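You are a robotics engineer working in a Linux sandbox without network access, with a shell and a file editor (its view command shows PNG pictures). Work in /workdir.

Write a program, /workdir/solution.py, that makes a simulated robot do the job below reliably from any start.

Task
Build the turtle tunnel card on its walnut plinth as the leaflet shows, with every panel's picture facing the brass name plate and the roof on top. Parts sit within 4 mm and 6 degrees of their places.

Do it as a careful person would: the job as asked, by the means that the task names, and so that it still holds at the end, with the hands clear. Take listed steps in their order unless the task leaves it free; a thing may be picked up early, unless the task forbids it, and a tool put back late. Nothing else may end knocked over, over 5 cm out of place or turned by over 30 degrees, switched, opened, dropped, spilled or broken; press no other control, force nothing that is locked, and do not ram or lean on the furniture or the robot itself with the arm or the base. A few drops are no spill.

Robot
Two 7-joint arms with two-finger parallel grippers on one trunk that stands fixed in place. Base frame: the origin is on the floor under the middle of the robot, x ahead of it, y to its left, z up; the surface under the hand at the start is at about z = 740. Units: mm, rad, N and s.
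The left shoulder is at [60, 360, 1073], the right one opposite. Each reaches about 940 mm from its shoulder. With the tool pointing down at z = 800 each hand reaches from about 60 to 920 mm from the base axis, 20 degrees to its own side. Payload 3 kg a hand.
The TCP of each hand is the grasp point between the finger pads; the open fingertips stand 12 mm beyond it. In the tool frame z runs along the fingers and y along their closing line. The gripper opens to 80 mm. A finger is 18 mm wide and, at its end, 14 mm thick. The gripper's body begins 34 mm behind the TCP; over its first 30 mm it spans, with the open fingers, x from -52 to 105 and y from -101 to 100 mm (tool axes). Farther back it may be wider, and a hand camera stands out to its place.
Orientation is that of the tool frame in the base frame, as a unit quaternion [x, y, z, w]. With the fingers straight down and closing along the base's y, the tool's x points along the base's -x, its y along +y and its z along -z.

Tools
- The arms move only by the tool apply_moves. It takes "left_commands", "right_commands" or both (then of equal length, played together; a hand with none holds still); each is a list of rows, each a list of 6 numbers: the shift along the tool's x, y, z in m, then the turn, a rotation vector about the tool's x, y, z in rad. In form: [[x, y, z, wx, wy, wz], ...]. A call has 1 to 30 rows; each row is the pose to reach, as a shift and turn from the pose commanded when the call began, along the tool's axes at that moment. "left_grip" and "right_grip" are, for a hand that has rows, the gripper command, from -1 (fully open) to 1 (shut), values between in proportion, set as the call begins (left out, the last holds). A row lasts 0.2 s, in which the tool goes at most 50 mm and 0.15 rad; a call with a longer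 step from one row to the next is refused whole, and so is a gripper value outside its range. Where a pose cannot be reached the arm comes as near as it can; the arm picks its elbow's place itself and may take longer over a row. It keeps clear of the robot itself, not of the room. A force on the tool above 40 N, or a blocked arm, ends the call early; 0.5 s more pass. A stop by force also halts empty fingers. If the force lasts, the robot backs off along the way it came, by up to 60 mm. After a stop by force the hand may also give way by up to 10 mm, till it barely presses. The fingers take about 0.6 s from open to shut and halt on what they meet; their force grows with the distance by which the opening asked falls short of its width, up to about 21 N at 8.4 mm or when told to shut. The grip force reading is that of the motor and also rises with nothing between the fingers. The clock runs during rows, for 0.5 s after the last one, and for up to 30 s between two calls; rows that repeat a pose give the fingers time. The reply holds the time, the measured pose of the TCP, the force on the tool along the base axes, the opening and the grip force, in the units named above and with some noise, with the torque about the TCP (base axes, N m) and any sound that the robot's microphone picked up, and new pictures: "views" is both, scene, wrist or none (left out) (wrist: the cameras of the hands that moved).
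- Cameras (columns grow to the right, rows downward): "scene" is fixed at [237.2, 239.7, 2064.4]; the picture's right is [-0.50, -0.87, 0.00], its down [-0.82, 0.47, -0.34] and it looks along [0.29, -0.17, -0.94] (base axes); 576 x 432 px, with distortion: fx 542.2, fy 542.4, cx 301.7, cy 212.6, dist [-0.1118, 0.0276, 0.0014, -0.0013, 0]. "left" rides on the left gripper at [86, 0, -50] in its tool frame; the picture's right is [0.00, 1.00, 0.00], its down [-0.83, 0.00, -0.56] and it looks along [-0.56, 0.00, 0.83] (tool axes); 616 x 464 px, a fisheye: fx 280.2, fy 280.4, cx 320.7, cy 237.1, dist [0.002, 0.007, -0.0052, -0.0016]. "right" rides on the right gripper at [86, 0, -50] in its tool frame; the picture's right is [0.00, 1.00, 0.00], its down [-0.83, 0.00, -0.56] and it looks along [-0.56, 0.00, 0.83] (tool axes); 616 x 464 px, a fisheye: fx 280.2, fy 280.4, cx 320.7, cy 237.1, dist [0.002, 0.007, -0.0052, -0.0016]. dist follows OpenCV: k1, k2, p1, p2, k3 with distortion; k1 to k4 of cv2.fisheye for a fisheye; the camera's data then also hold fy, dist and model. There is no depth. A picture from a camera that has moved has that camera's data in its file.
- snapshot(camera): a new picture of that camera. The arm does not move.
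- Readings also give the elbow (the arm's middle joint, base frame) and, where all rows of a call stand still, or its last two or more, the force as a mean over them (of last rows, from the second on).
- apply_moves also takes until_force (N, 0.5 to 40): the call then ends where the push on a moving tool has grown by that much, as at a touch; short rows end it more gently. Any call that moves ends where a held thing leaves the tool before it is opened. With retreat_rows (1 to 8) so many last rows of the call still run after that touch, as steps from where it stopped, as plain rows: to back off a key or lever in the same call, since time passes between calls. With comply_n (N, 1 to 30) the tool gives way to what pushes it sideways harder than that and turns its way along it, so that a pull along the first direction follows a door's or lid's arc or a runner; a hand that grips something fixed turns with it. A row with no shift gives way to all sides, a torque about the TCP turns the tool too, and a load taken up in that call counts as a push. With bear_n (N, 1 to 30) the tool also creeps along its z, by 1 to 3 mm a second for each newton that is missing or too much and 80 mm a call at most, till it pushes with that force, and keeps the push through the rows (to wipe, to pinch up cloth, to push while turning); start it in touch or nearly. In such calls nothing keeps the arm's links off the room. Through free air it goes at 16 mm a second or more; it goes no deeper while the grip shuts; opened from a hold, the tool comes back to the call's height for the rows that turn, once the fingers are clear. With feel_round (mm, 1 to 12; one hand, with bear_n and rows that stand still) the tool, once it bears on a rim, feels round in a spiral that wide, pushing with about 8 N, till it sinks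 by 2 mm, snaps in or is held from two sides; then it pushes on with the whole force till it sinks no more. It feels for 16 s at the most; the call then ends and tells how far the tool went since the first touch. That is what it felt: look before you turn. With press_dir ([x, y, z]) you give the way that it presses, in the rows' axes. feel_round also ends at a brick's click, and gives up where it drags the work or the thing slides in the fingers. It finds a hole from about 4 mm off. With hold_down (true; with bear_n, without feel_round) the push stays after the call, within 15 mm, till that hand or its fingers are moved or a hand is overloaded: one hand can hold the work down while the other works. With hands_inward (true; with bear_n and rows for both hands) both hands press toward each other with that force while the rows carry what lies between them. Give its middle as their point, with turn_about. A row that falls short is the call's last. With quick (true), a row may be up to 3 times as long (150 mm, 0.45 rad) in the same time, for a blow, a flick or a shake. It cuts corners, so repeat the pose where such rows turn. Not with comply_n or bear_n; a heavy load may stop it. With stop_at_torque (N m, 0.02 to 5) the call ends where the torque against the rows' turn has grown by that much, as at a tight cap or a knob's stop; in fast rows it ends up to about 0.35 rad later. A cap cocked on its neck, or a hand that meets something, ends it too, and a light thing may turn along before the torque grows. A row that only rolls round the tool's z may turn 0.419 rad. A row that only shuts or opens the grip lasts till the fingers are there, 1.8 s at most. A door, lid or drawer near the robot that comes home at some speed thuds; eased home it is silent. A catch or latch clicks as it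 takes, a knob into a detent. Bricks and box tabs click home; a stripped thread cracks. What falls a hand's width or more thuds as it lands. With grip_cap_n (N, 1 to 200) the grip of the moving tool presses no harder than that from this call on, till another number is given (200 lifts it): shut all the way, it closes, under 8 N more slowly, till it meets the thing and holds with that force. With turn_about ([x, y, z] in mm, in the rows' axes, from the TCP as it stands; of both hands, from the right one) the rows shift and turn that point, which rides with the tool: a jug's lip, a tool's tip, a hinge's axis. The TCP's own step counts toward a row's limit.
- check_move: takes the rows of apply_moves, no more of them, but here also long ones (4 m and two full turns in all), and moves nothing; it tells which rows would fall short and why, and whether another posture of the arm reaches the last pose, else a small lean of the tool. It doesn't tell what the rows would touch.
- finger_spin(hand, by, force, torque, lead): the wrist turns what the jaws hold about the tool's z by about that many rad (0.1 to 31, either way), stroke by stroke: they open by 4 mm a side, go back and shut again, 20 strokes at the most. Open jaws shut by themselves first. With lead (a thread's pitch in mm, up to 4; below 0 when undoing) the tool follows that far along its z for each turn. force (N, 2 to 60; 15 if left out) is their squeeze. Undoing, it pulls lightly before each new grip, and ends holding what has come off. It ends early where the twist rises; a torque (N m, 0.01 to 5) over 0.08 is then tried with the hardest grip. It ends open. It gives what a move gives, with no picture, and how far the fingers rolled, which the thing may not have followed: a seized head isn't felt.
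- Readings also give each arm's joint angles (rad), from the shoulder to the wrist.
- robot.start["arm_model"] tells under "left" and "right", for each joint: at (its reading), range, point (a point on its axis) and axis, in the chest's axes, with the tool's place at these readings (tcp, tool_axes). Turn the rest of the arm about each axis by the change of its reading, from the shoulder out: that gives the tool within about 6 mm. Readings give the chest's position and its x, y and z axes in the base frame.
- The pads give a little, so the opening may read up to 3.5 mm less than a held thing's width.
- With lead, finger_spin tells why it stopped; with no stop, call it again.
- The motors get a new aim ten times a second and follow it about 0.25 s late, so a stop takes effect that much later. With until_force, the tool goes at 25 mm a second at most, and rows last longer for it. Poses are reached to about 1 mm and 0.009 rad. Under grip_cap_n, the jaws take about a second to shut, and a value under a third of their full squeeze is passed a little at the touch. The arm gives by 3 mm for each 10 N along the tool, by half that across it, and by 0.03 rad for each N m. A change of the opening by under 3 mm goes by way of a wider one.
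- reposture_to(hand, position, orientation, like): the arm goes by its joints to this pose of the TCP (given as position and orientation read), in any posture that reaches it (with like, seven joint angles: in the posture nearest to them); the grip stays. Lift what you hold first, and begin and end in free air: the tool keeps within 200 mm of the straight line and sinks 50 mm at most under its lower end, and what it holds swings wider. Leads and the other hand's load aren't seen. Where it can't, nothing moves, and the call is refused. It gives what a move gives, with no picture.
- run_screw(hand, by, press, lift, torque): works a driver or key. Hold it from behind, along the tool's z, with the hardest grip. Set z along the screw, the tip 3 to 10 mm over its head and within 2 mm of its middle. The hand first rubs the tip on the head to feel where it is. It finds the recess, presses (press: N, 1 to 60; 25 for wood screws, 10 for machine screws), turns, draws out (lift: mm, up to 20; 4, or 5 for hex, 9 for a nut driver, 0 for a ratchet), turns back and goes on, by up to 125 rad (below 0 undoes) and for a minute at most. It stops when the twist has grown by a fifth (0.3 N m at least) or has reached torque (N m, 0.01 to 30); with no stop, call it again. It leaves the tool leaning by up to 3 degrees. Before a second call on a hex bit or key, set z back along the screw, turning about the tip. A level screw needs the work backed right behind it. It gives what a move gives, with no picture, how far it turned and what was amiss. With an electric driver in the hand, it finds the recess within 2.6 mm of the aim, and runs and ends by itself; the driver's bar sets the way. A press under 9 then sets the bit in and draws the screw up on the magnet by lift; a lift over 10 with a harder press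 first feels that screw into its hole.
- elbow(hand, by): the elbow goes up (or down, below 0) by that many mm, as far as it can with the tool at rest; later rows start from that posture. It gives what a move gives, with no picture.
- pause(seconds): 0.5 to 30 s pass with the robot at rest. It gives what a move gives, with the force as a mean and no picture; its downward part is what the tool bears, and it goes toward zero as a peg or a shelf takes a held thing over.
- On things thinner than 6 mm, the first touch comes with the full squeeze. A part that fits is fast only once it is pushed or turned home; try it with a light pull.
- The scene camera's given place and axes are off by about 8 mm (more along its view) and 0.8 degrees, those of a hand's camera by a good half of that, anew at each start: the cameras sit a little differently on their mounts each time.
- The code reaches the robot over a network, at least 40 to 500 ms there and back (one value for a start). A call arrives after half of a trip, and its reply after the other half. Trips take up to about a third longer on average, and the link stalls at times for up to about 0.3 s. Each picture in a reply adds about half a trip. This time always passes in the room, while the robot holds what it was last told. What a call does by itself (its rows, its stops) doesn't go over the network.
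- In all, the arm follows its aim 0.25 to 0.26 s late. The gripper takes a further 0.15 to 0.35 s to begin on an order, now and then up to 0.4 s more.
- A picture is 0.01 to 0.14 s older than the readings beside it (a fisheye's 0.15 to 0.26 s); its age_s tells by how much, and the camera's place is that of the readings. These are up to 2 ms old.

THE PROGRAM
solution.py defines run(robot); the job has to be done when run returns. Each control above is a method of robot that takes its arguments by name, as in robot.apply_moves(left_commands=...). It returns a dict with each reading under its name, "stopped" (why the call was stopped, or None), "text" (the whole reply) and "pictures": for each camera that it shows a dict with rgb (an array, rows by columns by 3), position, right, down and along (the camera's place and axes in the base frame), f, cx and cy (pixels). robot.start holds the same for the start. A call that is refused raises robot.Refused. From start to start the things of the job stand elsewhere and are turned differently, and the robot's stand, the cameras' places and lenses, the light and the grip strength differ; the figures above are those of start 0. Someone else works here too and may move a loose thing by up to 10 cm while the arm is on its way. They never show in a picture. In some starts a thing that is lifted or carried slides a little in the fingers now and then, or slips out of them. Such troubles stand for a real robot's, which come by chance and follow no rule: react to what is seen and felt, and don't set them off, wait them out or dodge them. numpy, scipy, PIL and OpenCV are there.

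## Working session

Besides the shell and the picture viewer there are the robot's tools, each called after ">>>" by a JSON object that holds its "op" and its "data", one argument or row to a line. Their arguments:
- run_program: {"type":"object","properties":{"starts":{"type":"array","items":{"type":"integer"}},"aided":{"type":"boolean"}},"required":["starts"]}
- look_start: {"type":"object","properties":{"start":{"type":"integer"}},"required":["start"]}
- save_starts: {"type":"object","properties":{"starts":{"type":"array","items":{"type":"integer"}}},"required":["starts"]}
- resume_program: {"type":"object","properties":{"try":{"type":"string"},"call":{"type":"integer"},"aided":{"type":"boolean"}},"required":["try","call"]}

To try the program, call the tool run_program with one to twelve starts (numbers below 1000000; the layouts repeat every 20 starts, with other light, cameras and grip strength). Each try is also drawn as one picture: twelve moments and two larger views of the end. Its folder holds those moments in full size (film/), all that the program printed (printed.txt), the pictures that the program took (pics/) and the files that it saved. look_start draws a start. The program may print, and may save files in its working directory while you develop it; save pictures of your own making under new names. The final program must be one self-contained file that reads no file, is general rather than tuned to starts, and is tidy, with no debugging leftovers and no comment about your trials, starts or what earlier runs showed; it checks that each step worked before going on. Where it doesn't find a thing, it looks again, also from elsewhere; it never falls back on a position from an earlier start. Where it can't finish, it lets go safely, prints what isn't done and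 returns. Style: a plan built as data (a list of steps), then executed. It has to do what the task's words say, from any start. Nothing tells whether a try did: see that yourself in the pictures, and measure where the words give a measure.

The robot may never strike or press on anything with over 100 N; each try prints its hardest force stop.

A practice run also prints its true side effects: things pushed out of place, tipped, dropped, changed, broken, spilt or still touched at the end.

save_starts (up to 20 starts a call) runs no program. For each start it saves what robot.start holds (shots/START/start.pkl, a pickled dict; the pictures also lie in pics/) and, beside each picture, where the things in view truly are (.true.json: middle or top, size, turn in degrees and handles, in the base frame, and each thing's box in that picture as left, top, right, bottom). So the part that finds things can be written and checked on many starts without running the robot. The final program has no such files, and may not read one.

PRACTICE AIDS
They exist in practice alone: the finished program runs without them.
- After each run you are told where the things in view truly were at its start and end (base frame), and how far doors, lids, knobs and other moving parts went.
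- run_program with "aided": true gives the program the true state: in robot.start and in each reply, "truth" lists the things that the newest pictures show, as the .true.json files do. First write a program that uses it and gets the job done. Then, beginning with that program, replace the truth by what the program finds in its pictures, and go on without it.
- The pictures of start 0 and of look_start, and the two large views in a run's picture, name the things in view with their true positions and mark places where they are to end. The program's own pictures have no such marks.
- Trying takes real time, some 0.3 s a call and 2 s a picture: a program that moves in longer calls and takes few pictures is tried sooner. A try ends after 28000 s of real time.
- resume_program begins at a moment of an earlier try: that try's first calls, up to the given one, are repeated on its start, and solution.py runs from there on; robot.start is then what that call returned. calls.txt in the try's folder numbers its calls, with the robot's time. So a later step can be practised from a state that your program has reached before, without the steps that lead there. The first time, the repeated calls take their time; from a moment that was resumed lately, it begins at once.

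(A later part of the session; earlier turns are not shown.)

```bash
cd /workdir; cat src/g_bench.py
```

```text
# ------------------------------------------------------------------ the workbench as the robot knows it

SURE, CERTAIN, SAME_COLOUR = 0.6, 0.8, 0.28
LOOK_HEIGHT = 135.0
GRIPPER_BODY = np.array([(-52, -101, -260), (105, 101, -34)], float)
ON_BOARD = freedom(1.5, 1.5, 0.01, 0.01, 0.01, 1)
IN_SLOT = freedom(0.7, 0.4, 0.1, 0.2, 0.1, 0.4)
IN_PLACE = freedom(1, 1, 1, 1, 1, 1)
ANYHOW = freedom(5, 5, 5, 5, 5, 5)
UNKNOWN_MOUNT = freedom(5, 5, 8, 0.8, 0.8, 0.8)
KNOWN_MOUNT = freedom(0.7, 0.7, 1, 0.2, 0.2, 0.2)
LOOKS = ((-20, 0), (40, -18), (90, 0), (150, 0))
# Heights over the plinth on which a fallen part may rest: table, board, holder, plinth, walls, tabs.
FLOORS = (-PLINTH_HEIGHT - BOARD_THICKNESS, -PLINTH_HEIGHT, -11, 0, WALL_HEIGHT, WALL_HEIGHT + TAB_HEIGHT)


@dataclass(eq=False)
class Thing:
    shape: Shape
    colours: tuple
    pose: np.ndarray = None
    slack: np.ndarray = None    # how far a closer look may move it
    views: list = ()            # that showed it since it was last lost
    home: np.ndarray = None     # where it last stood fit to be taken by its top

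    @property
    def centre(self):
        return transform(self.pose, self.shape.centre)


def level(height):
    """The z of this height over the plinth."""
    return TABLE_Z + BOARD_THICKNESS + PLINTH_HEIGHT + height


class Bench:
    """Knows where the things are, looks for them, and gets the hands about among them."""

    def __init__(self, arms):
        self.arms, self.hands = arms, arms.hands
        self.plinth = Thing(PLINTH.shape, (WALNUT, WALNUT))
        self.parts = {step: Thing(step.kind.shape, step.colours) for step in PLAN}
        self.things = [self.plinth, *self.parts.values()]
        self.built = []

    # ---- getting about

    def go(self, hand, end):
        """Takes the hand to end, passing over all things."""
        first, last = (at_height(pose, max(level(LOOK_HEIGHT), pose[2, 3])) for pose in (hand.aim, end))
        if first[2, 3] > hand.aim[2, 3] + 2:
            self.arms.move(hand, [first])
        if max(gap(hand.aim, last)) > 2:
            self.arms.travel(hand, last)
        if last[2, 3] > end[2, 3] + 2:
            self.arms.move(hand, [end])

    def park(self, hand):
        self.go(hand, shift(480, self.plinth.pose[1, 3] + hand.sign * 370, level(245)) @ DOWN)

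    def park_both(self):
        for hand in sorted(self.hands, key=lambda hand: hand.tool[2, 3]):
            self.park(hand)

    def look_from(self, hand, target, swing, tilt, distance):
        self.go(hand, hand.viewpoint(target, swing, tilt, distance, level(LOOK_HEIGHT)))
        return self.arms.look(hand)

    def watch_pose(self, hand):
        """From here the hand's camera sees the other hand work on the card."""
        return hand.viewpoint(transform(self.plinth.pose, (0, 0, 85)), 65, 40, 255, level(LOOK_HEIGHT))

    def is_watching(self, hand):
        return gap(hand.aim, self.watch_pose(hand))[0] < 20

    def watch(self, hand):
        if not self.is_watching(hand):
            self.arms.grip(hand, 80)
            self.go(hand, self.watch_pose(hand))

    def sideways(self, hand, point):
        """How far this point lies from the card toward the hand's own side."""
        return hand.sign * (point[1] - self.plinth.pose[1, 3])

    def nearest_hands(self, point):
        return sorted(self.hands, key=lambda hand: -self.sideways(hand, point))

    def is_clear(self, pose, boxes, part, margin=3):
        """Tells whether boxes at this pose keep off all things but the part."""
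        for thing in self.things:
            if thing is not part and thing.pose is not None:
                points = transform(inverse(pose) @ thing.pose, thing.shape.samples[:, :3])
                if any(np.all((points > low - margin) & (points < high + margin), axis=1).any() for low, high in boxes):
                    return False
        return True

    # ---- the card

    def set_plinth(self, pose):
        self.plinth.pose = pose
        for step in self.built:
            self.parts[step].pose = pose @ step.place

    def card(self):
        """The plinth and the walls in it, as one thing, and all things that may hide it."""
        shape, walls = plinth_shape(), [step for step in self.built if step.kind is WALL]
        for step in walls:
            shape.add(step.kind.shape, step.place)
        card = Thing(shape, self.plinth.colours, self.plinth.pose)
        return card, [card] + [part for step, part in self.parts.items() if step not in walls]

    def place_of(self, step):
        """Where the step's part belongs, going by the walls as they stand once they are in."""
        if step.kind is WALL:
            return self.plinth.pose @ step.place
        x = step.place[0, 3]
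        left, right = (transform(inverse(self.plinth.pose) @ self.parts[wall].pose, (side * x, 0, WALL_HEIGHT))
                       for wall, side in zip(PLAN, (1, -1)))
        middle, across = (left + right) / 2, left - right
        yaw = np.degrees(np.arctan2(-across[0], across[1]))
        return self.plinth.pose @ shift(middle[0], middle[1], step.place[2, 3]) @ turn("z", yaw)

    def measure(self, part, guesses, loose, views):
        """Fits the part and the card together to the pictures. Tells whether these bear that out."""
        walls = [self.parts[step] for step in self.built if step.kind is WALL]
        unknown = {self.plinth: ON_BOARD, part: loose, **dict.fromkeys(walls, IN_SLOT)}
        plinth, mounts, results = self.plinth.pose, [hand.mount_error for hand in self.hands], []
        for guess in guesses:
            self.set_plinth(plinth)
            part.pose = guess
            fit(unknown, views, self.things, NARROW, dict.fromkeys(self.hands, KNOWN_MOUNT))
            card, things = self.card()
            backing = support(part, views, things), support(card, views, things)
            results.append((backing, [thing.pose for thing in unknown]))
            for hand, mount in zip(self.hands, mounts):
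                hand.mount_error = mount
            if backing[0] > CERTAIN:
                break
        backing, poses = max(results, key=lambda result: result[0])
        for thing, pose in zip(unknown, poses):
            thing.pose = pose
        if min(backing) < SURE:
            self.set_plinth(plinth)
        return min(backing) >= SURE

    def is_in_place(self, step):
        place = self.plinth.pose @ step.place
        gaps = [gap(self.parts[step].pose, place @ symmetry) for symmetry in step.kind.symmetries]
        return any(distance < 3 and angle < 4 for distance, angle in gaps)

    def shows_in_place(self, step, views):
        """Tells whether the pictures show the step's part in its place."""
        part = self.parts[step]
        return (self.measure(part, [self.place_of(step)], IN_PLACE, views) and self.is_in_place(step)
                and colour_match(part, views, self.things) > SAME_COLOUR)

    # ---- finding things

    def find_plinth(self):
        """Looks from ever new places till the plinth is found. Returns the last pictures."""
        card, _ = self.card()
        poses = spread_poses(shift(660, 0, level(0)), *PLINTH.search_area, PLINTH.search_step, PLINTH.stances)
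        for x, y in ((540, 230), (620, 150), (460, 150)):
            for hand in sorted(self.hands, key=lambda hand: hand.sign * hand.tool[1, 3]):
                self.go(hand, shift(x, hand.sign * y, level(275)) @ DOWN)
            views, results = self.arms.look_both(), []
            for view in views:
                results.append((settle(card, likeliest(card, [view], poses, 3), PLINTH.slack, [view], [card]), card.pose))
            backing, pose = max(results, key=lambda result: result[0])
            if backing > SURE:
                self.set_plinth(pose)
                return views
        raise Trouble("the plinth is not to be seen")

    def check_card(self):
        """Looks whether the card has moved, and finds it again if it has. Returns the pictures."""
        for attempt in range(2):
            views = []
            for hand in self.hands:
                self.park(self.arms.other(hand))
                views.append(self.look_from(hand, self.plinth.pose[:3, 3], 40, 15, 230))
            card, things = self.card()
            poses = spread_poses(card.pose, 120, 120, 3, [turn("z", yaw) for yaw in span(30, 3)])
            guesses = [card.pose] + likeliest(card, views, poses, 4)
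            if settle(card, guesses, freedom(6, 6, 0.01, 0.01, 0.01, 4), views, things) > SURE:
                self.set_plinth(at_height(card.pose, self.plinth.pose[2, 3]))
                return views
            if not attempt:
                self.find_plinth()
        raise Trouble("the card is not to be seen")

    def survey(self):
        """Finds the plinth, calibrates the hands' cameras on it, and finds the parts."""
        overview = self.find_plinth()
        close, wide, centre = [], list(overview), self.plinth.pose[:3, 3]
        for hand in self.hands:
            self.park(self.arms.other(hand))
            offsets = []
            for swing, tilt in ((-35, 0), (30, 28), (60, -15), (125, 0)):
                close.append(self.look_from(hand, centre, swing, tilt, 200))
                offsets.append(close[-1].given[:3, 3] - transform(hand.tool, CAMERA_PLACE))
            hand.camera_offset = np.mean(offsets, axis=0)
            for swing, tilt, distance in ((40, 0, 300), (0, 15, 260)):
                wide.append(self.look_from(hand, centre + (0, hand.sign * 230, 0), swing, tilt, distance))
        mounts = dict.fromkeys(self.hands, UNKNOWN_MOUNT)
        fit({self.plinth: PLINTH.slack}, close, self.things, (24, 20, 16, 14) + WIDE, mounts)
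        fit({self.plinth: PLINTH.slack}, close + wide, self.things, NARROW, mounts)
        if support(self.plinth, close, self.things) < SURE:
            raise Trouble("the pictures of the plinth do not agree")
        for step in PLAN:
            self.find_standing(step, overview + close[0:2] + close[4:6] if step.kind is WALL else wide)

    def recognise(self, part, guesses, slack, views):
        """Fits the part from these guesses. Tells whether it is there; if not, its pose is None."""
        part.slack = slack
        if settle(part, guesses, slack, views, self.things) < SURE or colour_match(part, views, self.things) < SAME_COLOUR:
            part.pose = None
        return part.pose is not None

    def find_standing(self, step, views):
        """Looks in the pictures for the part as it stands before use."""
        part, kind = self.parts[step], step.kind
        centre = shift(0, 200 * np.sign(step.place[1, 3]), kind.rest_height - PLINTH_HEIGHT)
        poses = spread_poses(self.plinth.pose @ centre, *kind.search_area, kind.search_step, kind.stances)
        guesses = likeliest(part, views, poses[self.is_vacant(poses[:, :3, 3], part)], 3)
        if self.recognise(part, guesses, kind.slack, views) and not self.is_vacant(part.pose[None, :3, 3], part):
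            part.pose = None
        return part.pose is not None

    def is_vacant(self, places, part):
        """Tells which places on the board no other thing stands on."""
        vacant = np.ones(len(places), bool)
        for thing in self.things:
            if thing is not part and thing.pose is not None:
                low, high = thing.shape.boxes[0]
                local = transform(inverse(thing.pose), places)
                vacant &= np.any((local < low - 12)[:, :2] | (local > high + 12)[:, :2], axis=1)
        return vacant

    def find_fallen(self, step, views, spot):
        """Looks in the pictures for the part as it may lie near this spot."""
        part, guesses = self.parts[step], []
        falls = [fall @ shift(*-part.shape.centre) for fall in step.kind.falls]
        stances = [shift(z=-lowest(fall, part.shape.boxes)) @ fall for fall in falls]
        for floor in FLOORS:
            centre = shift(*spot[:2], level(floor)) @ turn("z", heading(self.plinth.pose @ step.place))
            guesses += likeliest(part, views, spread_poses(centre, 110, 110, 5, stances), 2)
        return self.recognise(part, guesses, ANYHOW, views)

    def look_around(self, step):
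        """Looks again for the card, and from ever more places for the step's part."""
        part = self.parts[step]
        spots = [] if part.pose is None else [np.r_[part.centre[:2], level(0)]]
        part.pose = None
        if self.shows_in_place(step, self.check_card()):
            return
        part.pose = None
        for spot in spots + list(transform(self.plinth.pose, [(-20, 220, 0), (-20, -220, 0), (0, 0, 0)])):
            hand, other = self.nearest_hands(spot)
            self.park(other)
            views = [self.look_from(hand, spot, swing, tilt, 240) for swing, tilt in LOOKS]
            if self.find_standing(step, views) or self.find_fallen(step, views, spot):
                part.views = views
                return
        raise Trouble("the part is not to be seen")
```

```bash
cd /workdir; cat src/h_builder.py
```

```text
# ------------------------------------------------------------------ building

TRIES = 4
IN_FINGERS = freedom(4, 0.05, 4, 0.05, 4, 0.05)
SLIDES = [shift(z=depth) @ turn("y", angle) for angle in (0, -7, 7, -14, 14) for depth in (0, 4, 8, 12)]
NUDGES = [(0, 0), (0, 0), (0, 0.9), (0, -0.9), (0.9, 0), (-0.9, 0), (0, 1.8), (0, -1.8)]


@dataclass
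class Load:
    """A part in a hand."""
    hand: Hand
    part: Thing
    grip: Grip
    width: float                # as the fingers read it
    origin: np.ndarray          # where the part can be set down again
    hold: np.ndarray = None     # the part's pose in the tool frame

    def is_held(self):
        return self.hand.opening > 0.6

    def tool_for(self, pose):
        return pose @ inverse(self.hold)

    def note_hold(self):
        """Takes the hold from the part's pose, as the pads make it: they centre it and turn it flat against them."""
        hold = inverse(self.hand.tool) @ self.part.pose
        twist = np.cross((hold @ self.grip.pose)[:3, 1], AXES[1])
        hold = from_vector(np.r_[0, 0, 0, twist]) @ hold
        self.hold = shift(y=-(hold @ self.grip.pose)[1, 3]) @ hold


class Builder:
    """Carries out the plan, step by step."""

    def __init__(self, robot):
        self.arms = Arms(robot)
        self.bench = Bench(self.arms)
        self.load = None

    # ---- choosing grips

    def can_take(self, hand, part, grip):
        tool = grip.tool(part.pose)
        return (lowest(tool, [GRIPPER_BODY]) > level(-PLINTH_HEIGHT) and tool[2, 2] < -0.6
                and self.bench.is_clear(tool, [GRIPPER_BODY], part)
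                and self.bench.is_clear(tool, hand_boxes(grip.width + grip.play), part, margin=-1)
                and hand.can_reach(tool) and hand.can_reach(at_height(tool, level(LOOK_HEIGHT + 30))))

    def can_place(self, hand, step, grip, symmetry):
        tool = grip.tool(self.bench.place_of(step) @ symmetry)
        return (-50 < hand.swing(tool) < 135 and self.bench.is_clear(tool, [GRIPPER_BODY], self.bench.parts[step])
                and hand.can_reach(tool) and hand.can_reach(shift(z=step.kind.hover) @ tool))

    def top_grip(self, step, hands):
        """(hand, grip, symmetry) that serves both where the part is and at its place, or None."""
        part = self.bench.parts[step]
        for hand, grip, symmetry in product(hands, step.kind.grips, step.kind.symmetries):
            if (-50 < hand.swing(grip.tool(part.pose)) < 185 and self.can_take(hand, part, grip)
                    and self.can_place(hand, step, grip, symmetry)):
                return hand, grip, symmetry
        return None

    def flat_grip(self, step, hands):
        """(hand, grip) that picks up the part where it lies."""
        for hand, grip in product(hands, step.flat_grips):
            if self.can_take(hand, self.bench.parts[step], grip):
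                return hand, grip
        raise Trouble("no grip gets at the part")

    # ---- picking up

    def grasp(self, hand, part, grip, origin):
        """Brings the open fingers from 35 mm off to the part and shuts them on it."""
        arms, start, goal = self.arms, hand.aim, grip.tool(part.pose)
        if not arms.feel(hand, goal, 6, 4) or gap(hand.tool, goal)[0] < grip.spare:
            arms.grip(hand, 0)
            if max(0.5, grip.width - 3.5) < hand.opening < grip.width + 2:
                self.load = Load(hand, part, grip, hand.opening, origin)
                self.load.note_hold()
                return
            arms.grip(hand, max(hand.opening + 3.6, grip.width + grip.play))
        arms.move(hand, [start], pace=8)
        raise Trouble("the fingers did not get hold of the part")

    def take(self, hand, part, grip):
        """Looks closely at the part and picks it up."""
        arms, bench, other = self.arms, self.bench, self.arms.other(hand)
        has_room = bench.sideways(hand, part.centre) > 100
        if not (has_room and bench.is_watching(other)):
            bench.park(other)
        views = [*part.views, bench.look_from(hand, part.centre, 35, 10, 200)]
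        if has_room:
            bench.watch(other)
        high = max(grip.tool(part.pose, 35)[2, 3], level(LOOK_HEIGHT))
        bench.go(hand, shift(-45, hand.sign * 25) @ at_height(grip.tool(part.pose, 35), high))
        arms.grip(hand, grip.width + grip.play)
        views.append(arms.look(hand))
        if settle(part, [part.pose], part.slack * (0.5, 0.5, 1, 1, 0.5, 0.5), views, bench.things, NARROW) < SURE:
            raise Trouble("the part is not where it was")
        over = grip.tool(part.pose, 35)
        arms.move(hand, [at_height(over, high), over])
        self.grasp(hand, part, grip, part.pose)
        arms.move(hand, [grip.tool(part.pose, 25)], pace=8)

    def hand_over(self, step):
        """Holds the load upright for the other hand, which takes it by the top. Returns the symmetry to place it with."""
        arms, bench, given = self.arms, self.bench, self.load
        giver, taker, part = given.hand, arms.other(given.hand), given.part
        bench.park(taker)
        bench.go(giver, shift(480, giver.sign * 20, level(190)) @ turn("z", -giver.sign * 100) @ turn("y", -85) @ DOWN)
        guesses = [giver.tool @ slide @ given.hold for slide in SLIDES]
        if not given.is_held() or settle(part, guesses, ANYHOW, [arms.look(giver)], bench.things) < SURE:
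            raise Trouble("the part is not in the fingers as it should be")
        choice = self.top_grip(step, [taker])
        if choice is None:
            raise Trouble("the other hand cannot take the part over")
        _, grip, symmetry = choice
        bench.go(taker, grip.tool(part.pose, 90))
        arms.move(taker, [grip.tool(part.pose, 35)], opening=grip.width + grip.play)
        self.grasp(taker, part, grip, part.home)
        arms.grip(giver, given.grip.width + given.grip.play)
        arms.move(giver, [giver.aim @ shift(z=-60)], pace=10)
        bench.park(giver)
        bench.go(taker, self.load.tool_for(bench.place_of(step) @ shift(z=130) @ symmetry))
        return symmetry

    def pick_up(self, step):
        """Gets the part into a hand that holds it by the top. Returns the symmetry to place it with."""
        part = self.bench.parts[step]
        hands = self.bench.nearest_hands(part.centre)
        choice = self.top_grip(step, hands)
        if choice is None:
            hand, grip = self.flat_grip(step, hands)
            self.take(hand, part, grip)
            return self.hand_over(step)
        hand, grip, symmetry = choice
        self.take(hand, part, grip)
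        part.home = part.pose
        return symmetry

    # ---- putting down

    def carry(self, pose):
        """Lifts the load clear of all things and brings it to this pose."""
        hand, end = self.load.hand, self.load.tool_for(pose)
        high = max(end[2, 3], hand.aim[2, 3], level(LOOK_HEIGHT))
        self.arms.move(hand, [at_height(hand.aim, high), at_height(end, high), end])

    def measure_load(self):
        """Sees how the part sits in the fingers, in which it may have slid, and where the card is."""
        load = self.load
        if not load.is_held():
            raise Trouble("the part has left the fingers")
        axes = np.abs(load.hold[:3, :3].T)
        loose = np.r_[axes @ IN_FINGERS[:3], axes @ IN_FINGERS[3:]]
        guesses = [load.hand.tool @ slide @ load.hold for slide in SLIDES]
        if not self.bench.measure(load.part, guesses, loose, self.arms.look_both()):
            raise Trouble("the part or the card is not as it should be")
        load.note_hold()

    def insert(self, step, symmetry):
        """Lowers the load into its place, lifting it and aiming anew whenever it catches."""
        def tool_over(height, nudge=(0, 0)):
            return self.load.tool_for(self.bench.place_of(step) @ shift(*nudge, height) @ symmetry)

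        arms, hand, entry = self.arms, self.load.hand, step.kind.entry
        self.carry(self.bench.place_of(step) @ shift(z=step.kind.hover) @ symmetry)
        self.bench.watch(arms.other(hand))
        self.measure_load()
        for nudge in NUDGES:
            arms.move(hand, [tool_over(entry + 6)], pace=10)
            self.measure_load()
            arms.move(hand, [tool_over(entry + 2.5, nudge)])
            stages = ((entry - 5, nudge), 5, 1), ((min(entry - 6, 6),), 6, 4), ((-2,), 4, 1.5)
            for goal, force, pace in stages:
                if arms.feel(hand, tool_over(*goal), force, pace):
                    break
            if not self.load.is_held():
                raise Trouble("the part has left the fingers")
            if hand.tool[2, 3] - tool_over(0)[2, 3] < 2.5:
                return
        raise Trouble("the part does not go in")

    def release(self):
        """Opens the fingers just enough, draws them straight up, and steps back to see the part."""
        hand, width = self.load.hand, self.load.width
        self.load = None
        self.arms.grip(hand, width + 3.6)
        self.arms.move(hand, [shift(z=30) @ hand.aim], pace=8)
        above = at_height(hand.aim, max(hand.aim[2, 3], level(LOOK_HEIGHT + 20)))
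        self.arms.move(hand, [above, shift(x=-40) @ above], opening=max(40, width + 10))

    def put_back(self):
        """Sets the load down where it came from."""
        load, arms = self.load, self.arms
        self.bench.park(arms.other(load.hand))
        over, high = shift(z=50) @ load.tool_for(load.origin), level(LOOK_HEIGHT + 70)
        arms.move(load.hand, [at_height(load.hand.aim, high)], pace=8)
        arms.travel(load.hand, at_height(over, high))
        arms.move(load.hand, [over, load.tool_for(load.origin @ shift(*np.multiply(20, load.grip.way)))])
        arms.feel(load.hand, shift(z=-1) @ load.tool_for(load.origin), 4, 2)

    def free_hands(self):
        """Leaves both hands empty, open and away from the work."""
        load = self.load
        if load is not None:
            try:
                if load.is_held():
                    self.put_back()
            except Trouble as trouble:
                print(f"While putting a part back: {trouble}.")
            load.part.pose = load.hand.tool @ load.hold
            self.release()
        self.bench.park_both()
        for hand in self.arms.hands:
            self.arms.grip(hand, 80)

    # ---- the plan

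    def join(self, step):
        self.insert(step, self.pick_up(step))
        self.release()
        if not self.bench.shows_in_place(step, self.arms.look_both()):
            raise Trouble("the part does not show in its place")

    def carry_out(self, step):
        bench = self.bench
        for attempt in range(TRIES):
            try:
                if attempt or bench.parts[step].pose is None:
                    bench.look_around(step)
                if not bench.is_in_place(step):
                    self.join(step)
                bench.built.append(step)
                return
            except Trouble as trouble:
                print(f"{step.name}: {trouble}.")
                self.free_hands()
        raise Trouble(f"the {step.name} could not be placed")

    def build(self, plan):
        self.bench.survey()
        for step in plan:
            self.carry_out(step)
        self.bench.park_both()


def run(robot):
    builder = Builder(robot)
    try:
        builder.build(PLAN)
    except Trouble as trouble:
        missing = [step.name for step in PLAN if step not in builder.bench.built]
        print(f"Stopped, as {trouble}. Not in place: {', '.join(missing) or 'nothing'}.")
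```

```bash
cd /workdir; cat dev/rec.py dev/resume.py dev/inject.py dev/cfg.py dev/x20.py; echo ------; cat dev/show.py dev/common.py dev/sumry.py; ls dev; ls runs | tail -30
```

```text
# ---- development recorder
import pickle as _pk, time as _tm, os as _os, warnings as _wn
_wn.simplefilter('ignore')
_B=[None]; _R=[None]; _BU=[None]
def _pv(T): return np.r_[T[:3,3],Rotation.from_matrix(T[:3,:3]).as_euler('xyz',degrees=True)]
def _nm(t): return getattr(t,'name','card')
def _rel(t):
    if t.pose is None: return None
    p=_B[0].plinth
    return _pv(t.pose if t is p or p.pose is None or _nm(t)=='card' else inverse(p.pose)@t.pose)
class _Rec:
    def __init__(s,robot):
        s._r=robot; s.start=robot.start; s.Refused=robot.Refused; s._f=open('log.pkl','wb'); _pk.dump(('start',{},robot.start),s._f); s.last=robot.start; s.n=0; s.t=0
    def __getattr__(s,name):
        def call(**kw):
            try: r=getattr(s._r,name)(**kw)
            except s.Refused as e:
                print(f'   [{s.n}] TROUBLE refused',name,kw.get('hand'),str(e)[:200]); raise
            s.n+=1
            b=_B[0]
            r['_state']=dict(things={t.name:t.pose for t in b.things},hands=[(h.mount_error,h.camera_offset,h.aim) for h in b.hands],built=len(b.built),homes={t.name:t.home for t in b.things}) if b else None
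            _pk.dump((name,kw,r),s._f); s._f.flush(); s.last=r; s.t=r.get('t',s.t)
            sd='left' if 'left_commands' in kw or kw.get('hand')=='left' else 'right'
            if 'until_force' in kw or 'bear_n' in kw or (r.get('stopped')) or kw.get(sd+'_grip')==1:
                print(f'   [{s.n} t={s.t}] {sd} at',np.array(r[sd+'_position']),'F',np.array(r[sd+'_contact_force']),'w',r[sd+'_gripper_width'],'STOP '+r['stopped'][:90] if r.get('stopped') else '')
            for l in r.get('text','').split('\n'):
                if any(w in l for w in ('sound','heard','thud','click','out of reach','would meet')): print(f'   [{s.n}] NOTE:',l[:200])
            return r
        return call
def _truth(t):
    w=_nm(t).split()[-1 if 'wall' in _nm(t) else 0]
    return [(x['centre'],x['yaw'],x['tilt']) for x in _R[0].last.get('truth',[]) if w in x['name']]
_settle=settle
def settle(thing,guesses,loose,views,things,*a,**k):
    b=_settle(thing,guesses,loose,views,things,*a,**k)
    print(f'   [{_R[0].n}] settle {_nm(thing)[:10]:10s}',_rel(thing),f'sup {b:.2f} col {colour_match(thing,views,things):.2f}','moved',np.array(gap(guesses[0],thing.pose)),*(('c',thing.centre,_truth(thing)) if loose[2]>=5 and loose[0]<=5 else ()))
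    return b
_meas=Bench.measure; _sup=support; _sups=[]
def support(*a):
    v=_sup(*a); _sups.append(v); return v
def _m(s,part,guesses,loose,views):
    p0=guesses[0]; _sups.clear(); b=_meas(s,part,guesses,loose,views)
    best=max(zip(_sups[0::2],_sups[1::2]))
    print(f'   [{_R[0].n}] measure {part.name[:10]:10s}',_rel(part),f'sup {min(best):.2f}','moved',np.array(gap(p0,part.pose)),f'col {colour_match(part,views,s.things):.2f}','plinth',_pv(s.plinth.pose)[[0,1,5]]); return b
Bench.measure=_m
_binit=Bench.__init__
def _init(s,*a):
    _binit(s,*a); _B[0]=s; s.plinth.name='plinth'
    for st,p in s.parts.items(): p.name=st.name
Bench.__init__=_init
_take=Builder.take
def _t(s,hand,part,grip):
    print(f'== {part.name} [{_R[0].n} t={_R[0].t} cpu={_tm.process_time():.0f}]',hand.side,_pv(grip.pose),grip.play); return _take(s,hand,part,grip)
Builder.take=_t
_tinit=Trouble.__init__
def _ti(s,*a): print(f'   [{_R[0].n}] TROUBLE',*a); Exception.__init__(s,*a)
Trouble.__init__=_ti
_run=run
def run(robot):
    np.set_printoptions(suppress=True,linewidth=170,precision=2)
    _R[0]=_Rec(robot)
    import sys,io
    out=sys.stdout; f=open('trace.txt','w'); sys.stdout=f
    try: _run(_R[0])
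    except Exception as e:
        import traceback; print(traceback.format_exc()); print('Stopped CRASH',repr(e)[:100])
    finally:
        sys.stdout=out; f.close()
        for l in open('trace.txt'):
            if ('TROUBLE' in l and 'on purpose' not in l) or l.startswith('Stopped') or l.startswith('SAY'): print(l.strip()[:170 if l.startswith('SAY') else 90])


# ---- development: restore a builder from a recorded try
def _readlog(d):
    out=[]; f=open(f'/workdir/runs/{d}/log.pkl','rb')
    while True:
        try: out.append(_pk.load(f))
        except EOFError: return out
def restore(robot,d,call):
    log=_readlog(d); now=robot.start
    robot.start=log[0][2]; _pk.dump(('start0',{},log[0][2]),open('start0.pkl','wb'))
    builder=Builder(robot); b=builder.bench; st=log[call][2]['_state']
    for t in b.things: t.pose=st['things'][t.name]
    for step,t in b.parts.items():
        t.slack=step.kind.slack; t.home=next((r['_state']['things'][t.name] for n,k,r in log[33:] if r['_state']['things'][t.name] is not None),None)
    b.built[:]=PLAN[:st['built']]
    last=robot.pause(seconds=0.5)
    for h,x in zip(b.hands,st['hands']):
        h.mount_error,h.camera_offset=x[:2]; h.read(last); h.aim=h.tool; h.aim_doubt=4
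    return builder
def tr(name):
    for t in _R[0].last.get('truth',[]):
        if name in t['name']: return t
def say(builder,hand,name,tag=''):
    h=hand; print('SAY',tag,'tool',_pv(h.tool),'F',h.force,'w',h.opening)
def peek(builder,hand,name,tag=''):
    builder.arms.look(hand); t=tr(name)
    print('SAY',tag,f'[{_R[0].n}]',t and (t['centre'],t['yaw'],t['tilt'],t['foot_top_z']))


# ---- development: drop parts on purpose to practise recovery
_carry=Builder.carry; _done=set(); _rng=[None]; _which=[None]
def _drop_carry(s,pose):
    part=s.load.part; hand=s.load.hand
    if _rng[0] is None:
        _rng[0]=np.random.default_rng(int(abs(s.arms.robot.start['left_position'][0]*10))+SEED)
        _which[0]=WHICH(_rng[0])
    if part.name in _done or not any(w in part.name for w in _which[0]): return _carry(s,pose)
    _done.add(part.name)
    end=s.load.tool_for(pose); high=max(end[2,3],hand.aim[2,3],level(LOOK_HEIGHT))
    a,b=at_height(hand.aim,high),at_height(end,high); u=_rng[0].uniform(*RANGE)
    way=[between(hand.aim,a,1+u)] if u<0 else [a,between(a,b,u)]
    s.arms.move(hand,way); s.arms.grip(hand,s.load.width+6); s.arms.grip(hand,0); s.arms.look(hand)
    print(f'SAY drop {part.name[:5]} u={u:.2f} [{_R[0].n}]',_truth(part))
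    raise Trouble('dropped on purpose')
Builder.carry=_drop_carry
_co=Builder.carry_out
def _go_on(s,step):
    try: _co(s,step)
    except Trouble:
        if step.kind is WALL: raise
Builder.carry_out=_go_on
TRIES=3
SEED=1; RANGE=(-0.7,0.5)
WHICH=lambda r:['teal','green','pink','cream','roof']
def _run(robot):
    B=restore(robot,'015_start14',182); b=B.bench
    step=PLAN[4]; b.look_around(step)
    try: B.join(step); print('SAY done',_R[0].n)
    except Trouble: b.arms.look_both()
------
from common import *
def load(d):
    log=readlog(d); arms=Arms(Fake(log[0][2])); vs={}
    kinds={s.name:s for s in PLAN}
    for i,(n,kw,r) in enumerate(log[1:],1):
        if 'left_position' in r:
            for h in arms.hands: h.read(r)
        if n=='snapshot':
            h={'left':arms.hands[0],'right':arms.hands[1]}.get(kw['camera'])
            v=View(r['pictures'][kw['camera']],h,[(x.tool,hand_boxes(x.opening)) for x in arms.hands]); v.tool=h.tool if h else None; v.call=i; v.truth=r.get('truth'); vs[i]=v
            v.tools=[x.tool for x in arms.hands]
    st=log[-1][2]['_state']
    for h,x in zip(arms.hands,st['hands']): h.mount_error,h.camera_offset=x[:2]
    def things(i):
        st=log[min(i,len(log)-1)][2]['_state']['things']
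        out=[Thing(PLINTH.shape,(WALNUT,WALNUT),p) if n=='plinth' else Thing(kinds[n].kind.shape,kinds[n].colours,p) for n,p in st.items()]
        for t,n in zip(out,st): t.name=n
        return out
    return log,arms,vs,things
if __name__=='__main__':
    log,arms,vs,things=load(sys.argv[1]); ims=[]
    plain='-p' in sys.argv
    for a in [a for a in sys.argv[2:] if a!='-p']:
        i=int(a); 
        if i not in vs: print('no view',i,sorted(vs)); continue
        j=i
        while j in vs: j+=1
        th=things(j)
        im=np.ascontiguousarray(draw(vs[i],[] if plain else th,th,s=1 if len(sys.argv)>7 else 2)); cv2.putText(im,a,(5,20),0,.7,(255,255,0),2); ims.append(im)
    sheet(ims,3 if len(sys.argv)>7 else 2)
import sys,pickle,glob
src=''.join(open(f).read() for f in sorted(glob.glob('/workdir/src/*.py')))
exec(compile(src,'/workdir/dev/_all.py','exec'),globals()); open('/workdir/dev/_all.py','w').write(src)
np.set_printoptions(suppress=True,linewidth=170,precision=2)
def draw(view,things,allthings=None,s=2,crop=None):
    im=cv2.resize(view.picture['rgb'],None,fx=s,fy=s,interpolation=cv2.INTER_CUBIC)
    for t in things:
        if t.pose is None: continue
        sm=view.edge_samples(t,allthings or things)
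        if not len(sm): continue
        f,o,n=view.find_edges(t.pose,sm,2)
        for u,g in zip(view.project(transform(t.pose,sm[:,:3])),f&(abs(o)<1)):
            cv2.circle(im,tuple(np.round(((u+.5)*s-.5)*8).astype(int)),9,(0,255,0) if g else (255,0,0),-1,cv2.LINE_AA,3)
    if crop: im=im[crop[1]*s:crop[3]*s,crop[0]*s:crop[2]*s]
    return im[::-1,::-1] if view.hand else im
def sheet(ims,cols,out='/tmp/m.png'):
    ims=list(ims); h=max(i.shape[0] for i in ims); w=max(i.shape[1] for i in ims)
    ims=[np.pad(i,((0,h-i.shape[0]),(0,w-i.shape[1]),(0,0))) for i in ims]
    while len(ims)%cols: ims.append(ims[0]*0)
    cv2.imwrite(out,np.vstack([np.hstack(ims[i:i+cols]) for i in range(0,len(ims),cols)])[:,:,::-1])
def pv(T): v=to_vector(T); return np.r_[v[:3],Rotation.from_matrix(T[:3,:3]).as_euler('xyz',degrees=True)]
def readlog(d):
    out=[]; f=open(f'/workdir/runs/{d}/log.pkl','rb')
    while True:
        try: out.append(pickle.load(f))
        except EOFError: return out
class Fake:
    def __init__(s,start): s.start=start
def logviews(d):
    log=readlog(d); arms=Arms(Fake(log[0][2])); vs=[]
    for i,(n,kw,r) in enumerate(log[1:],1):
        if 'left_position' in r:
            for h in arms.hands: h.read(r)
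        if n=='snapshot':
            h={'left':arms.hands[0],'right':arms.hands[1]}.get(kw['camera'])
            v=View(r['pictures'][kw['camera']],h,[(x.tool,hand_boxes(x.opening)) for x in arms.hands]); v.tool=h.tool if h else None; v.call=i; v.truth=r.get('truth'); vs.append(v)
    return arms,vs
class T:
    def __init__(s,shape,pose,name=''): s.shape=shape; s.pose=pose; s.name=name
import sys,re,glob
for d in sorted(glob.glob(f'/workdir/runs/{sys.argv[1]}_*')):
    L=open(d+'/trace.txt').read().split('\n'); cur=None; out=[]; n=0; sup=[]
    for l in L:
        if l.startswith('=='):
            if cur: out.append(f'{cur}{n-3 or ""}')
            cur=l.split()[1][:3]; n=0
        if ' measure ' in l:
            n+=1; m=re.search(r'sup (\S+) moved \[ *(\S+) +([^\] ]+)',l); sup.append(float(m[1]))
            if float(m[2])>2.5 or float(m[3])>2: out.append(f'<{l.split()[0]}{m[2]},{m[3]}>')
    out.append(f'{cur}{n-3 or ""}')
    print(d.split('/')[-1],' '.join(out),'minsup',min(sup or [0]))
_all.py
base.py
cfg.py
common.py
ex1.py
ex2.py
ex3.py
ex4.py
fit1.py
fit2.py
inject.py
mont.py
rec.py
resume.py
show.py
src_v1
sumry.py
t1.py
t10.py
t11.py
t12.py
t13.py
t14.py
t2.py
t20.py
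t21.py
t22.py
t23.py
t24.py
t25.py
t26.py
t27.py
t3.py
t4.py
t5.py
t6.py
t7.py
t8.py
t9.py
variant
vis.py
x1.py
x10.py
x11.py
x12.py
x13.py
x14.py
x15.py
x2.py
x20.py
x3.py
x4.py
x5.py
x6.py
x7.py
x8.py
x9.py
015_start14
015_start16
015_start18
015_start20
015_start21
015_start22
015_start23
015_start24
016_start14
017_start14
018_start14
019_start14
020_start14
021_start14
022_start14
023_start14
024_start14
025_start14
026_start14
027_start14
028_start14
029_start14
030_start14
031_start14
032_start14
033_start14
034_start14
035_start14
036_start16
036_start18
```

```bash
cd /workdir; python dev/sumry.py 015; python dev/sumry.py 036; grep -n "settle\|TROUBLE\|==" runs/036_start18/trace.txt | tail -60 | cut -c1-200
```

```text
015_start14 lef rig1 blu <[138]3.79,0.03> tea gre-3 minsup 0.83
015_start16 lef rig blu tea gre pin cre roo minsup 0.74
015_start18 lef rig blu tea gre pin <[218]3.64,0.31> cre roo minsup 0.76
015_start20 lef rig blu tea gre pin cre roo minsup 0.77
015_start21 lef rig blu tea gre pin cre roo minsup 0.72
015_start22 lef rig blu tea gre pin cre roo minsup 0.7
015_start23 lef rig blu blu-3 blu-3 minsup 0.57
015_start24 lef1 rig blu tea gre pin cre roo minsup 0.7
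036_start16 lef rig2 blu tea-2 tea gre-2 gre pin-2 pin cre-2 cre-2 cre1 <[489]3.7,0.55> roo-2 roo minsup 0.11
036_start18 lef1 rig <[111]7.44,0.04> blu tea-2 tea gre-2 <[249]11.48,0.03> gre pin-1 cre-2 cre1 roo-2 roo minsup 0.09
12:   [42] settle left wall  [ 36.08 123.59  -8.59   0.39  -0.51   0.1 ] sup 0.77 col 0.43 moved [1.16 0.23]
23:== right wall [66 t=113.1 cpu=42] right [  0.   0.  70. 180.   0.   0.] 24
24:   [75] settle right wall [  35.19 -123.65   -7.55   -0.31    0.21  179.76] sup 0.86 col 0.44 moved [0.74 0.47]
33:== blue bubble panel [94 t=153.9 cpu=45] left [  0.    0.   75.5 180.    0.   90. ] 22
34:   [104] settle blue bubbl [ -3.21 230.61 -24.46  -0.01  -3.94  -0.33] sup 0.97 col 0.67 moved [0.97 0.21]
43:== teal wave panel [123 t=202.3 cpu=49] right [  0.    0.   75.5 180.    0.  -90. ] 22
44:   [133] settle teal wave  [  14.56 -231.74  -23.6     0.04   -5.57   -0.57] sup 0.88 col 0.54 moved [0.41 0.26]
49:   [141] TROUBLE dropped on purpose
51:   [156] settle card       [636.78  29.85 773.79   0.    -0.     0.55] sup 0.73 col 0.51 moved [0.71 0.33]
53:   [164] settle teal wave  [  13.71 -234.87  -23.39   -0.04   -0.39   -0.91] sup 0.88 col 0.48 moved [4.4  3.72]
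54:== teal wave panel [164 t=267.6 cpu=60] right [  0.    0.   75.5 180.    0.  -90. ] 22
55:   [172] settle teal wave  [  13.52 -234.87  -23.51   -0.02   -0.19   -0.81] sup 0.89 col 0.54 moved [0.22 0.22]
64:== green turtle panel [191 t=317.2 cpu=64] left [  0.    0.   75.5 180.    0.   90. ] 22
65:   [201] settle green turt [ 86.17 230.5  -24.2   -0.06  -4.72   0.12] sup 0.77 col 0.78 moved [0.33 0.1 ]
71:   [209] TROUBLE dropped on purpose
73:   [224] settle card       [637.96  29.7  773.79   0.01  -0.    -0.14] sup 0.85 col 0.55 moved [1.49 0.41]
75:   [234] settle green turt [ 83.76 238.29 -24.21  -0.04  -6.     0.06] sup 0.90 col 0.42 moved [3.27 2.01]
76:== green turtle panel [234 t=385.4 cpu=75] left [  0.    0.   75.5 180.    0.   90. ] 22
77:   [242] settle green turt [ 84.   238.33 -24.38  -0.07  -6.16   0.11] sup 0.88 col 0.53 moved [0.3  0.16]
86:== pink coral panel [261 t=450.8 cpu=95] left [  0.    0.   75.5 180.    0.   90. ] 22
87:   [266] settle pink coral [-93.49 233.33 -24.15  -0.05  -6.01  -0.08] sup 0.81 col 0.71 moved [2.03 0.17]
93:   [274] TROUBLE dropped on purpose
95:   [289] settle card       [637.44  29.8  773.79   0.01  -0.     0.11] sup 0.83 col 0.59 moved [1.46 0.3 ]
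97:   [298] settle pink coral [-103.27  182.02  -22.67   -0.02   -8.49    0.11] sup 0.30 col 0.29 moved [4.84 4.49]
98:   [298] settle pink coral [-83.56 180.59  -2.9  178.41 -69.81 179.99] sup 0.89 col 0.88 moved [1.73 2.42] c [514.85 210.99 757.1 ] [([515.0, 211.0, 758.0], -91.0, 110)]
99:   [298] TROUBLE no grip gets at the part
101:   [308] settle card       [636.87  30.99 773.79   0.01  -0.     0.57] sup 0.80 col 0.53 moved [1.13 0.3 ]
103:   [318] settle pink coral [-135.02  192.02  -22.46    0.03   -5.77   -0.2 ] sup 0.39 col 0.19 moved [9.48 1.78]
104:   [318] settle pink coral [ -82.33  179.88   -2.34  177.83  -69.27 -179.7 ] sup 0.99 col 0.89 moved [1.32 2.28] c [514.65 211.12 757.32] [([515.0, 211.0, 758.0], -91.0, 110)]
105:   [318] TROUBLE no grip gets at the part
107:   [321] TROUBLE the pink coral panel could not be placed
108:== cream window panel [321 t=609.3 cpu=199] right [  0.    0.   75.5 180.    0.  -90. ] 22
109:   [329] settle cream wind [  83.6  -233.47  -24.11    0.03   -5.5    -0.88] sup 0.77 col 0.61 moved [1.12 0.23]
114:   [337] TROUBLE dropped on purpose
116:   [353] settle card       [636.91  29.66 773.78   0.01  -0.     0.55] sup 0.77 col 0.54 moved [1.69 0.08]
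118:   [361] settle cream wind [  73.6  -231.29  -22.46   -0.09   -8.57    0.85] sup 0.49 col 0.39 moved [7.62 4.65]
119:   [361] settle cream wind [  83.44 -231.5   -17.54   -0.31  -17.13   -0.34] sup 0.84 col 0.49 moved [95.83 97.13] c [ 710.79 -200.86  794.44] [([711.0, -201.0, 797.0], -90.0, 16)]
120:== cream window panel [361 t=670.1 cpu=251] right [  0.    0.   75.5 180.    0.  -90. ] 22
121:   [369] settle cream wind [  82.56 -231.02  -16.68    0.35  -16.12   -0.48] sup 0.78 col 0.51 moved [1.32 1.19] c [ 710.57 -200.83  795.5 ] [([711.0, -201.0, 797.0], -90.0, 16)]
132:== roof [393 t=749.8 cpu=255] right [  0.    0.   20.5 180.    0.  -90. ] 26
133:   [398] settle roof       [-116.88 -239.62  -23.63    0.02    0.11    0.5 ] sup 0.68 col 0.83 moved [1.17 0.19] c [ 521.88 -210.41  753.11] [([522.0, -211.0, 764.0], 91.0, 0)]
139:   [406] TROUBLE dropped on purpose
141:   [422] settle card       [636.29  30.27 773.78   0.01  -0.    -0.31] sup 0.54 col 0.64 moved [0.21 0.85]
142:   [426] settle card       [ 604.03 -101.65  763.37   -0.      0.     36.21] sup 0.32 col 0.43 moved [60.56 41.21]
143:   [426] settle card       [ 544.55 -130.44  773.55    0.     -0.      0.73] sup 0.27 col 0.49 moved [9.58 4.27]
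144:   [430] settle card       [637.04  29.79 772.48   0.    -0.     0.25] sup 0.64 col 0.47 moved [168.94   5.25]
145:   [430] settle card       [636.24  30.56 773.98  -0.     0.     0.2 ] sup 0.60 col 0.48 moved [186.67   4.8 ]
146:   [438] settle card       [636.07  29.82 772.48   0.    -0.     0.51] sup 0.44 col 0.65 moved [0.97 0.26]
147:   [438] TROUBLE the card is not to be seen
149:   [450] settle card       [636.74  29.83 772.48   0.    -0.     0.59] sup 0.52 col 0.65 moved [0.31 0.34]
150:   [454] settle card       [543.71 -86.28 795.68   0.    -0.     0.83] sup 0.31 col 0.42 moved [32.16  5.83]
151:   [454] settle card       [ 537.84 -148.43  787.92    0.     -0.      0.68] sup 0.32 col 0.47 moved [17.78  4.32]
152:   [458] settle card       [ 556.35 -138.22  730.25    0.     -0.      2.9 ] sup 0.27 col 0.47 moved [47.41 12.9 ]
153:   [458] settle card       [636.    31.   773.99  -0.     0.     0.21] sup 0.63 col 0.48 moved [186.96   4.79]
154:   [466] settle card       [635.64  31.47 773.99  -0.     0.     0.06] sup 0.65 col 0.62 moved [0.59 0.15]
156:   [475] settle roof       [ 22.96 204.79 -20.03   0.23  -8.05  -0.11] sup 0.30 col 0.28 moved [84.97 10.1 ]
157:   [475] settle roof       [ -1.46 129.18  34.64  30.2    0.82  -0.89] sup 0.29 col 0.34 moved [19.39 14.84] c [634.06 159.14 811.21] [([555.0, -136.0, 764.0], 91.0, 0)]
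158:   [484] settle roof       [ -80.78 -167.24  -23.19   -0.16    0.18 -179.21] sup 0.93 col 0.89 moved [  5.05 179.21]
159:== roof [484 t=942.5 cpu=361] right [  0.    0.   20.5 180.    0.   90. ] 26
160:   [492] settle roof       [ -80.95 -167.13  -23.39   -0.19    0.12 -179.14] sup 0.89 col 0.89 moved [0.29 0.1 ] c [ 554.85 -135.76  753.6 ] [([555.0, -136.0, 764.0], 91.0, 0)]
```

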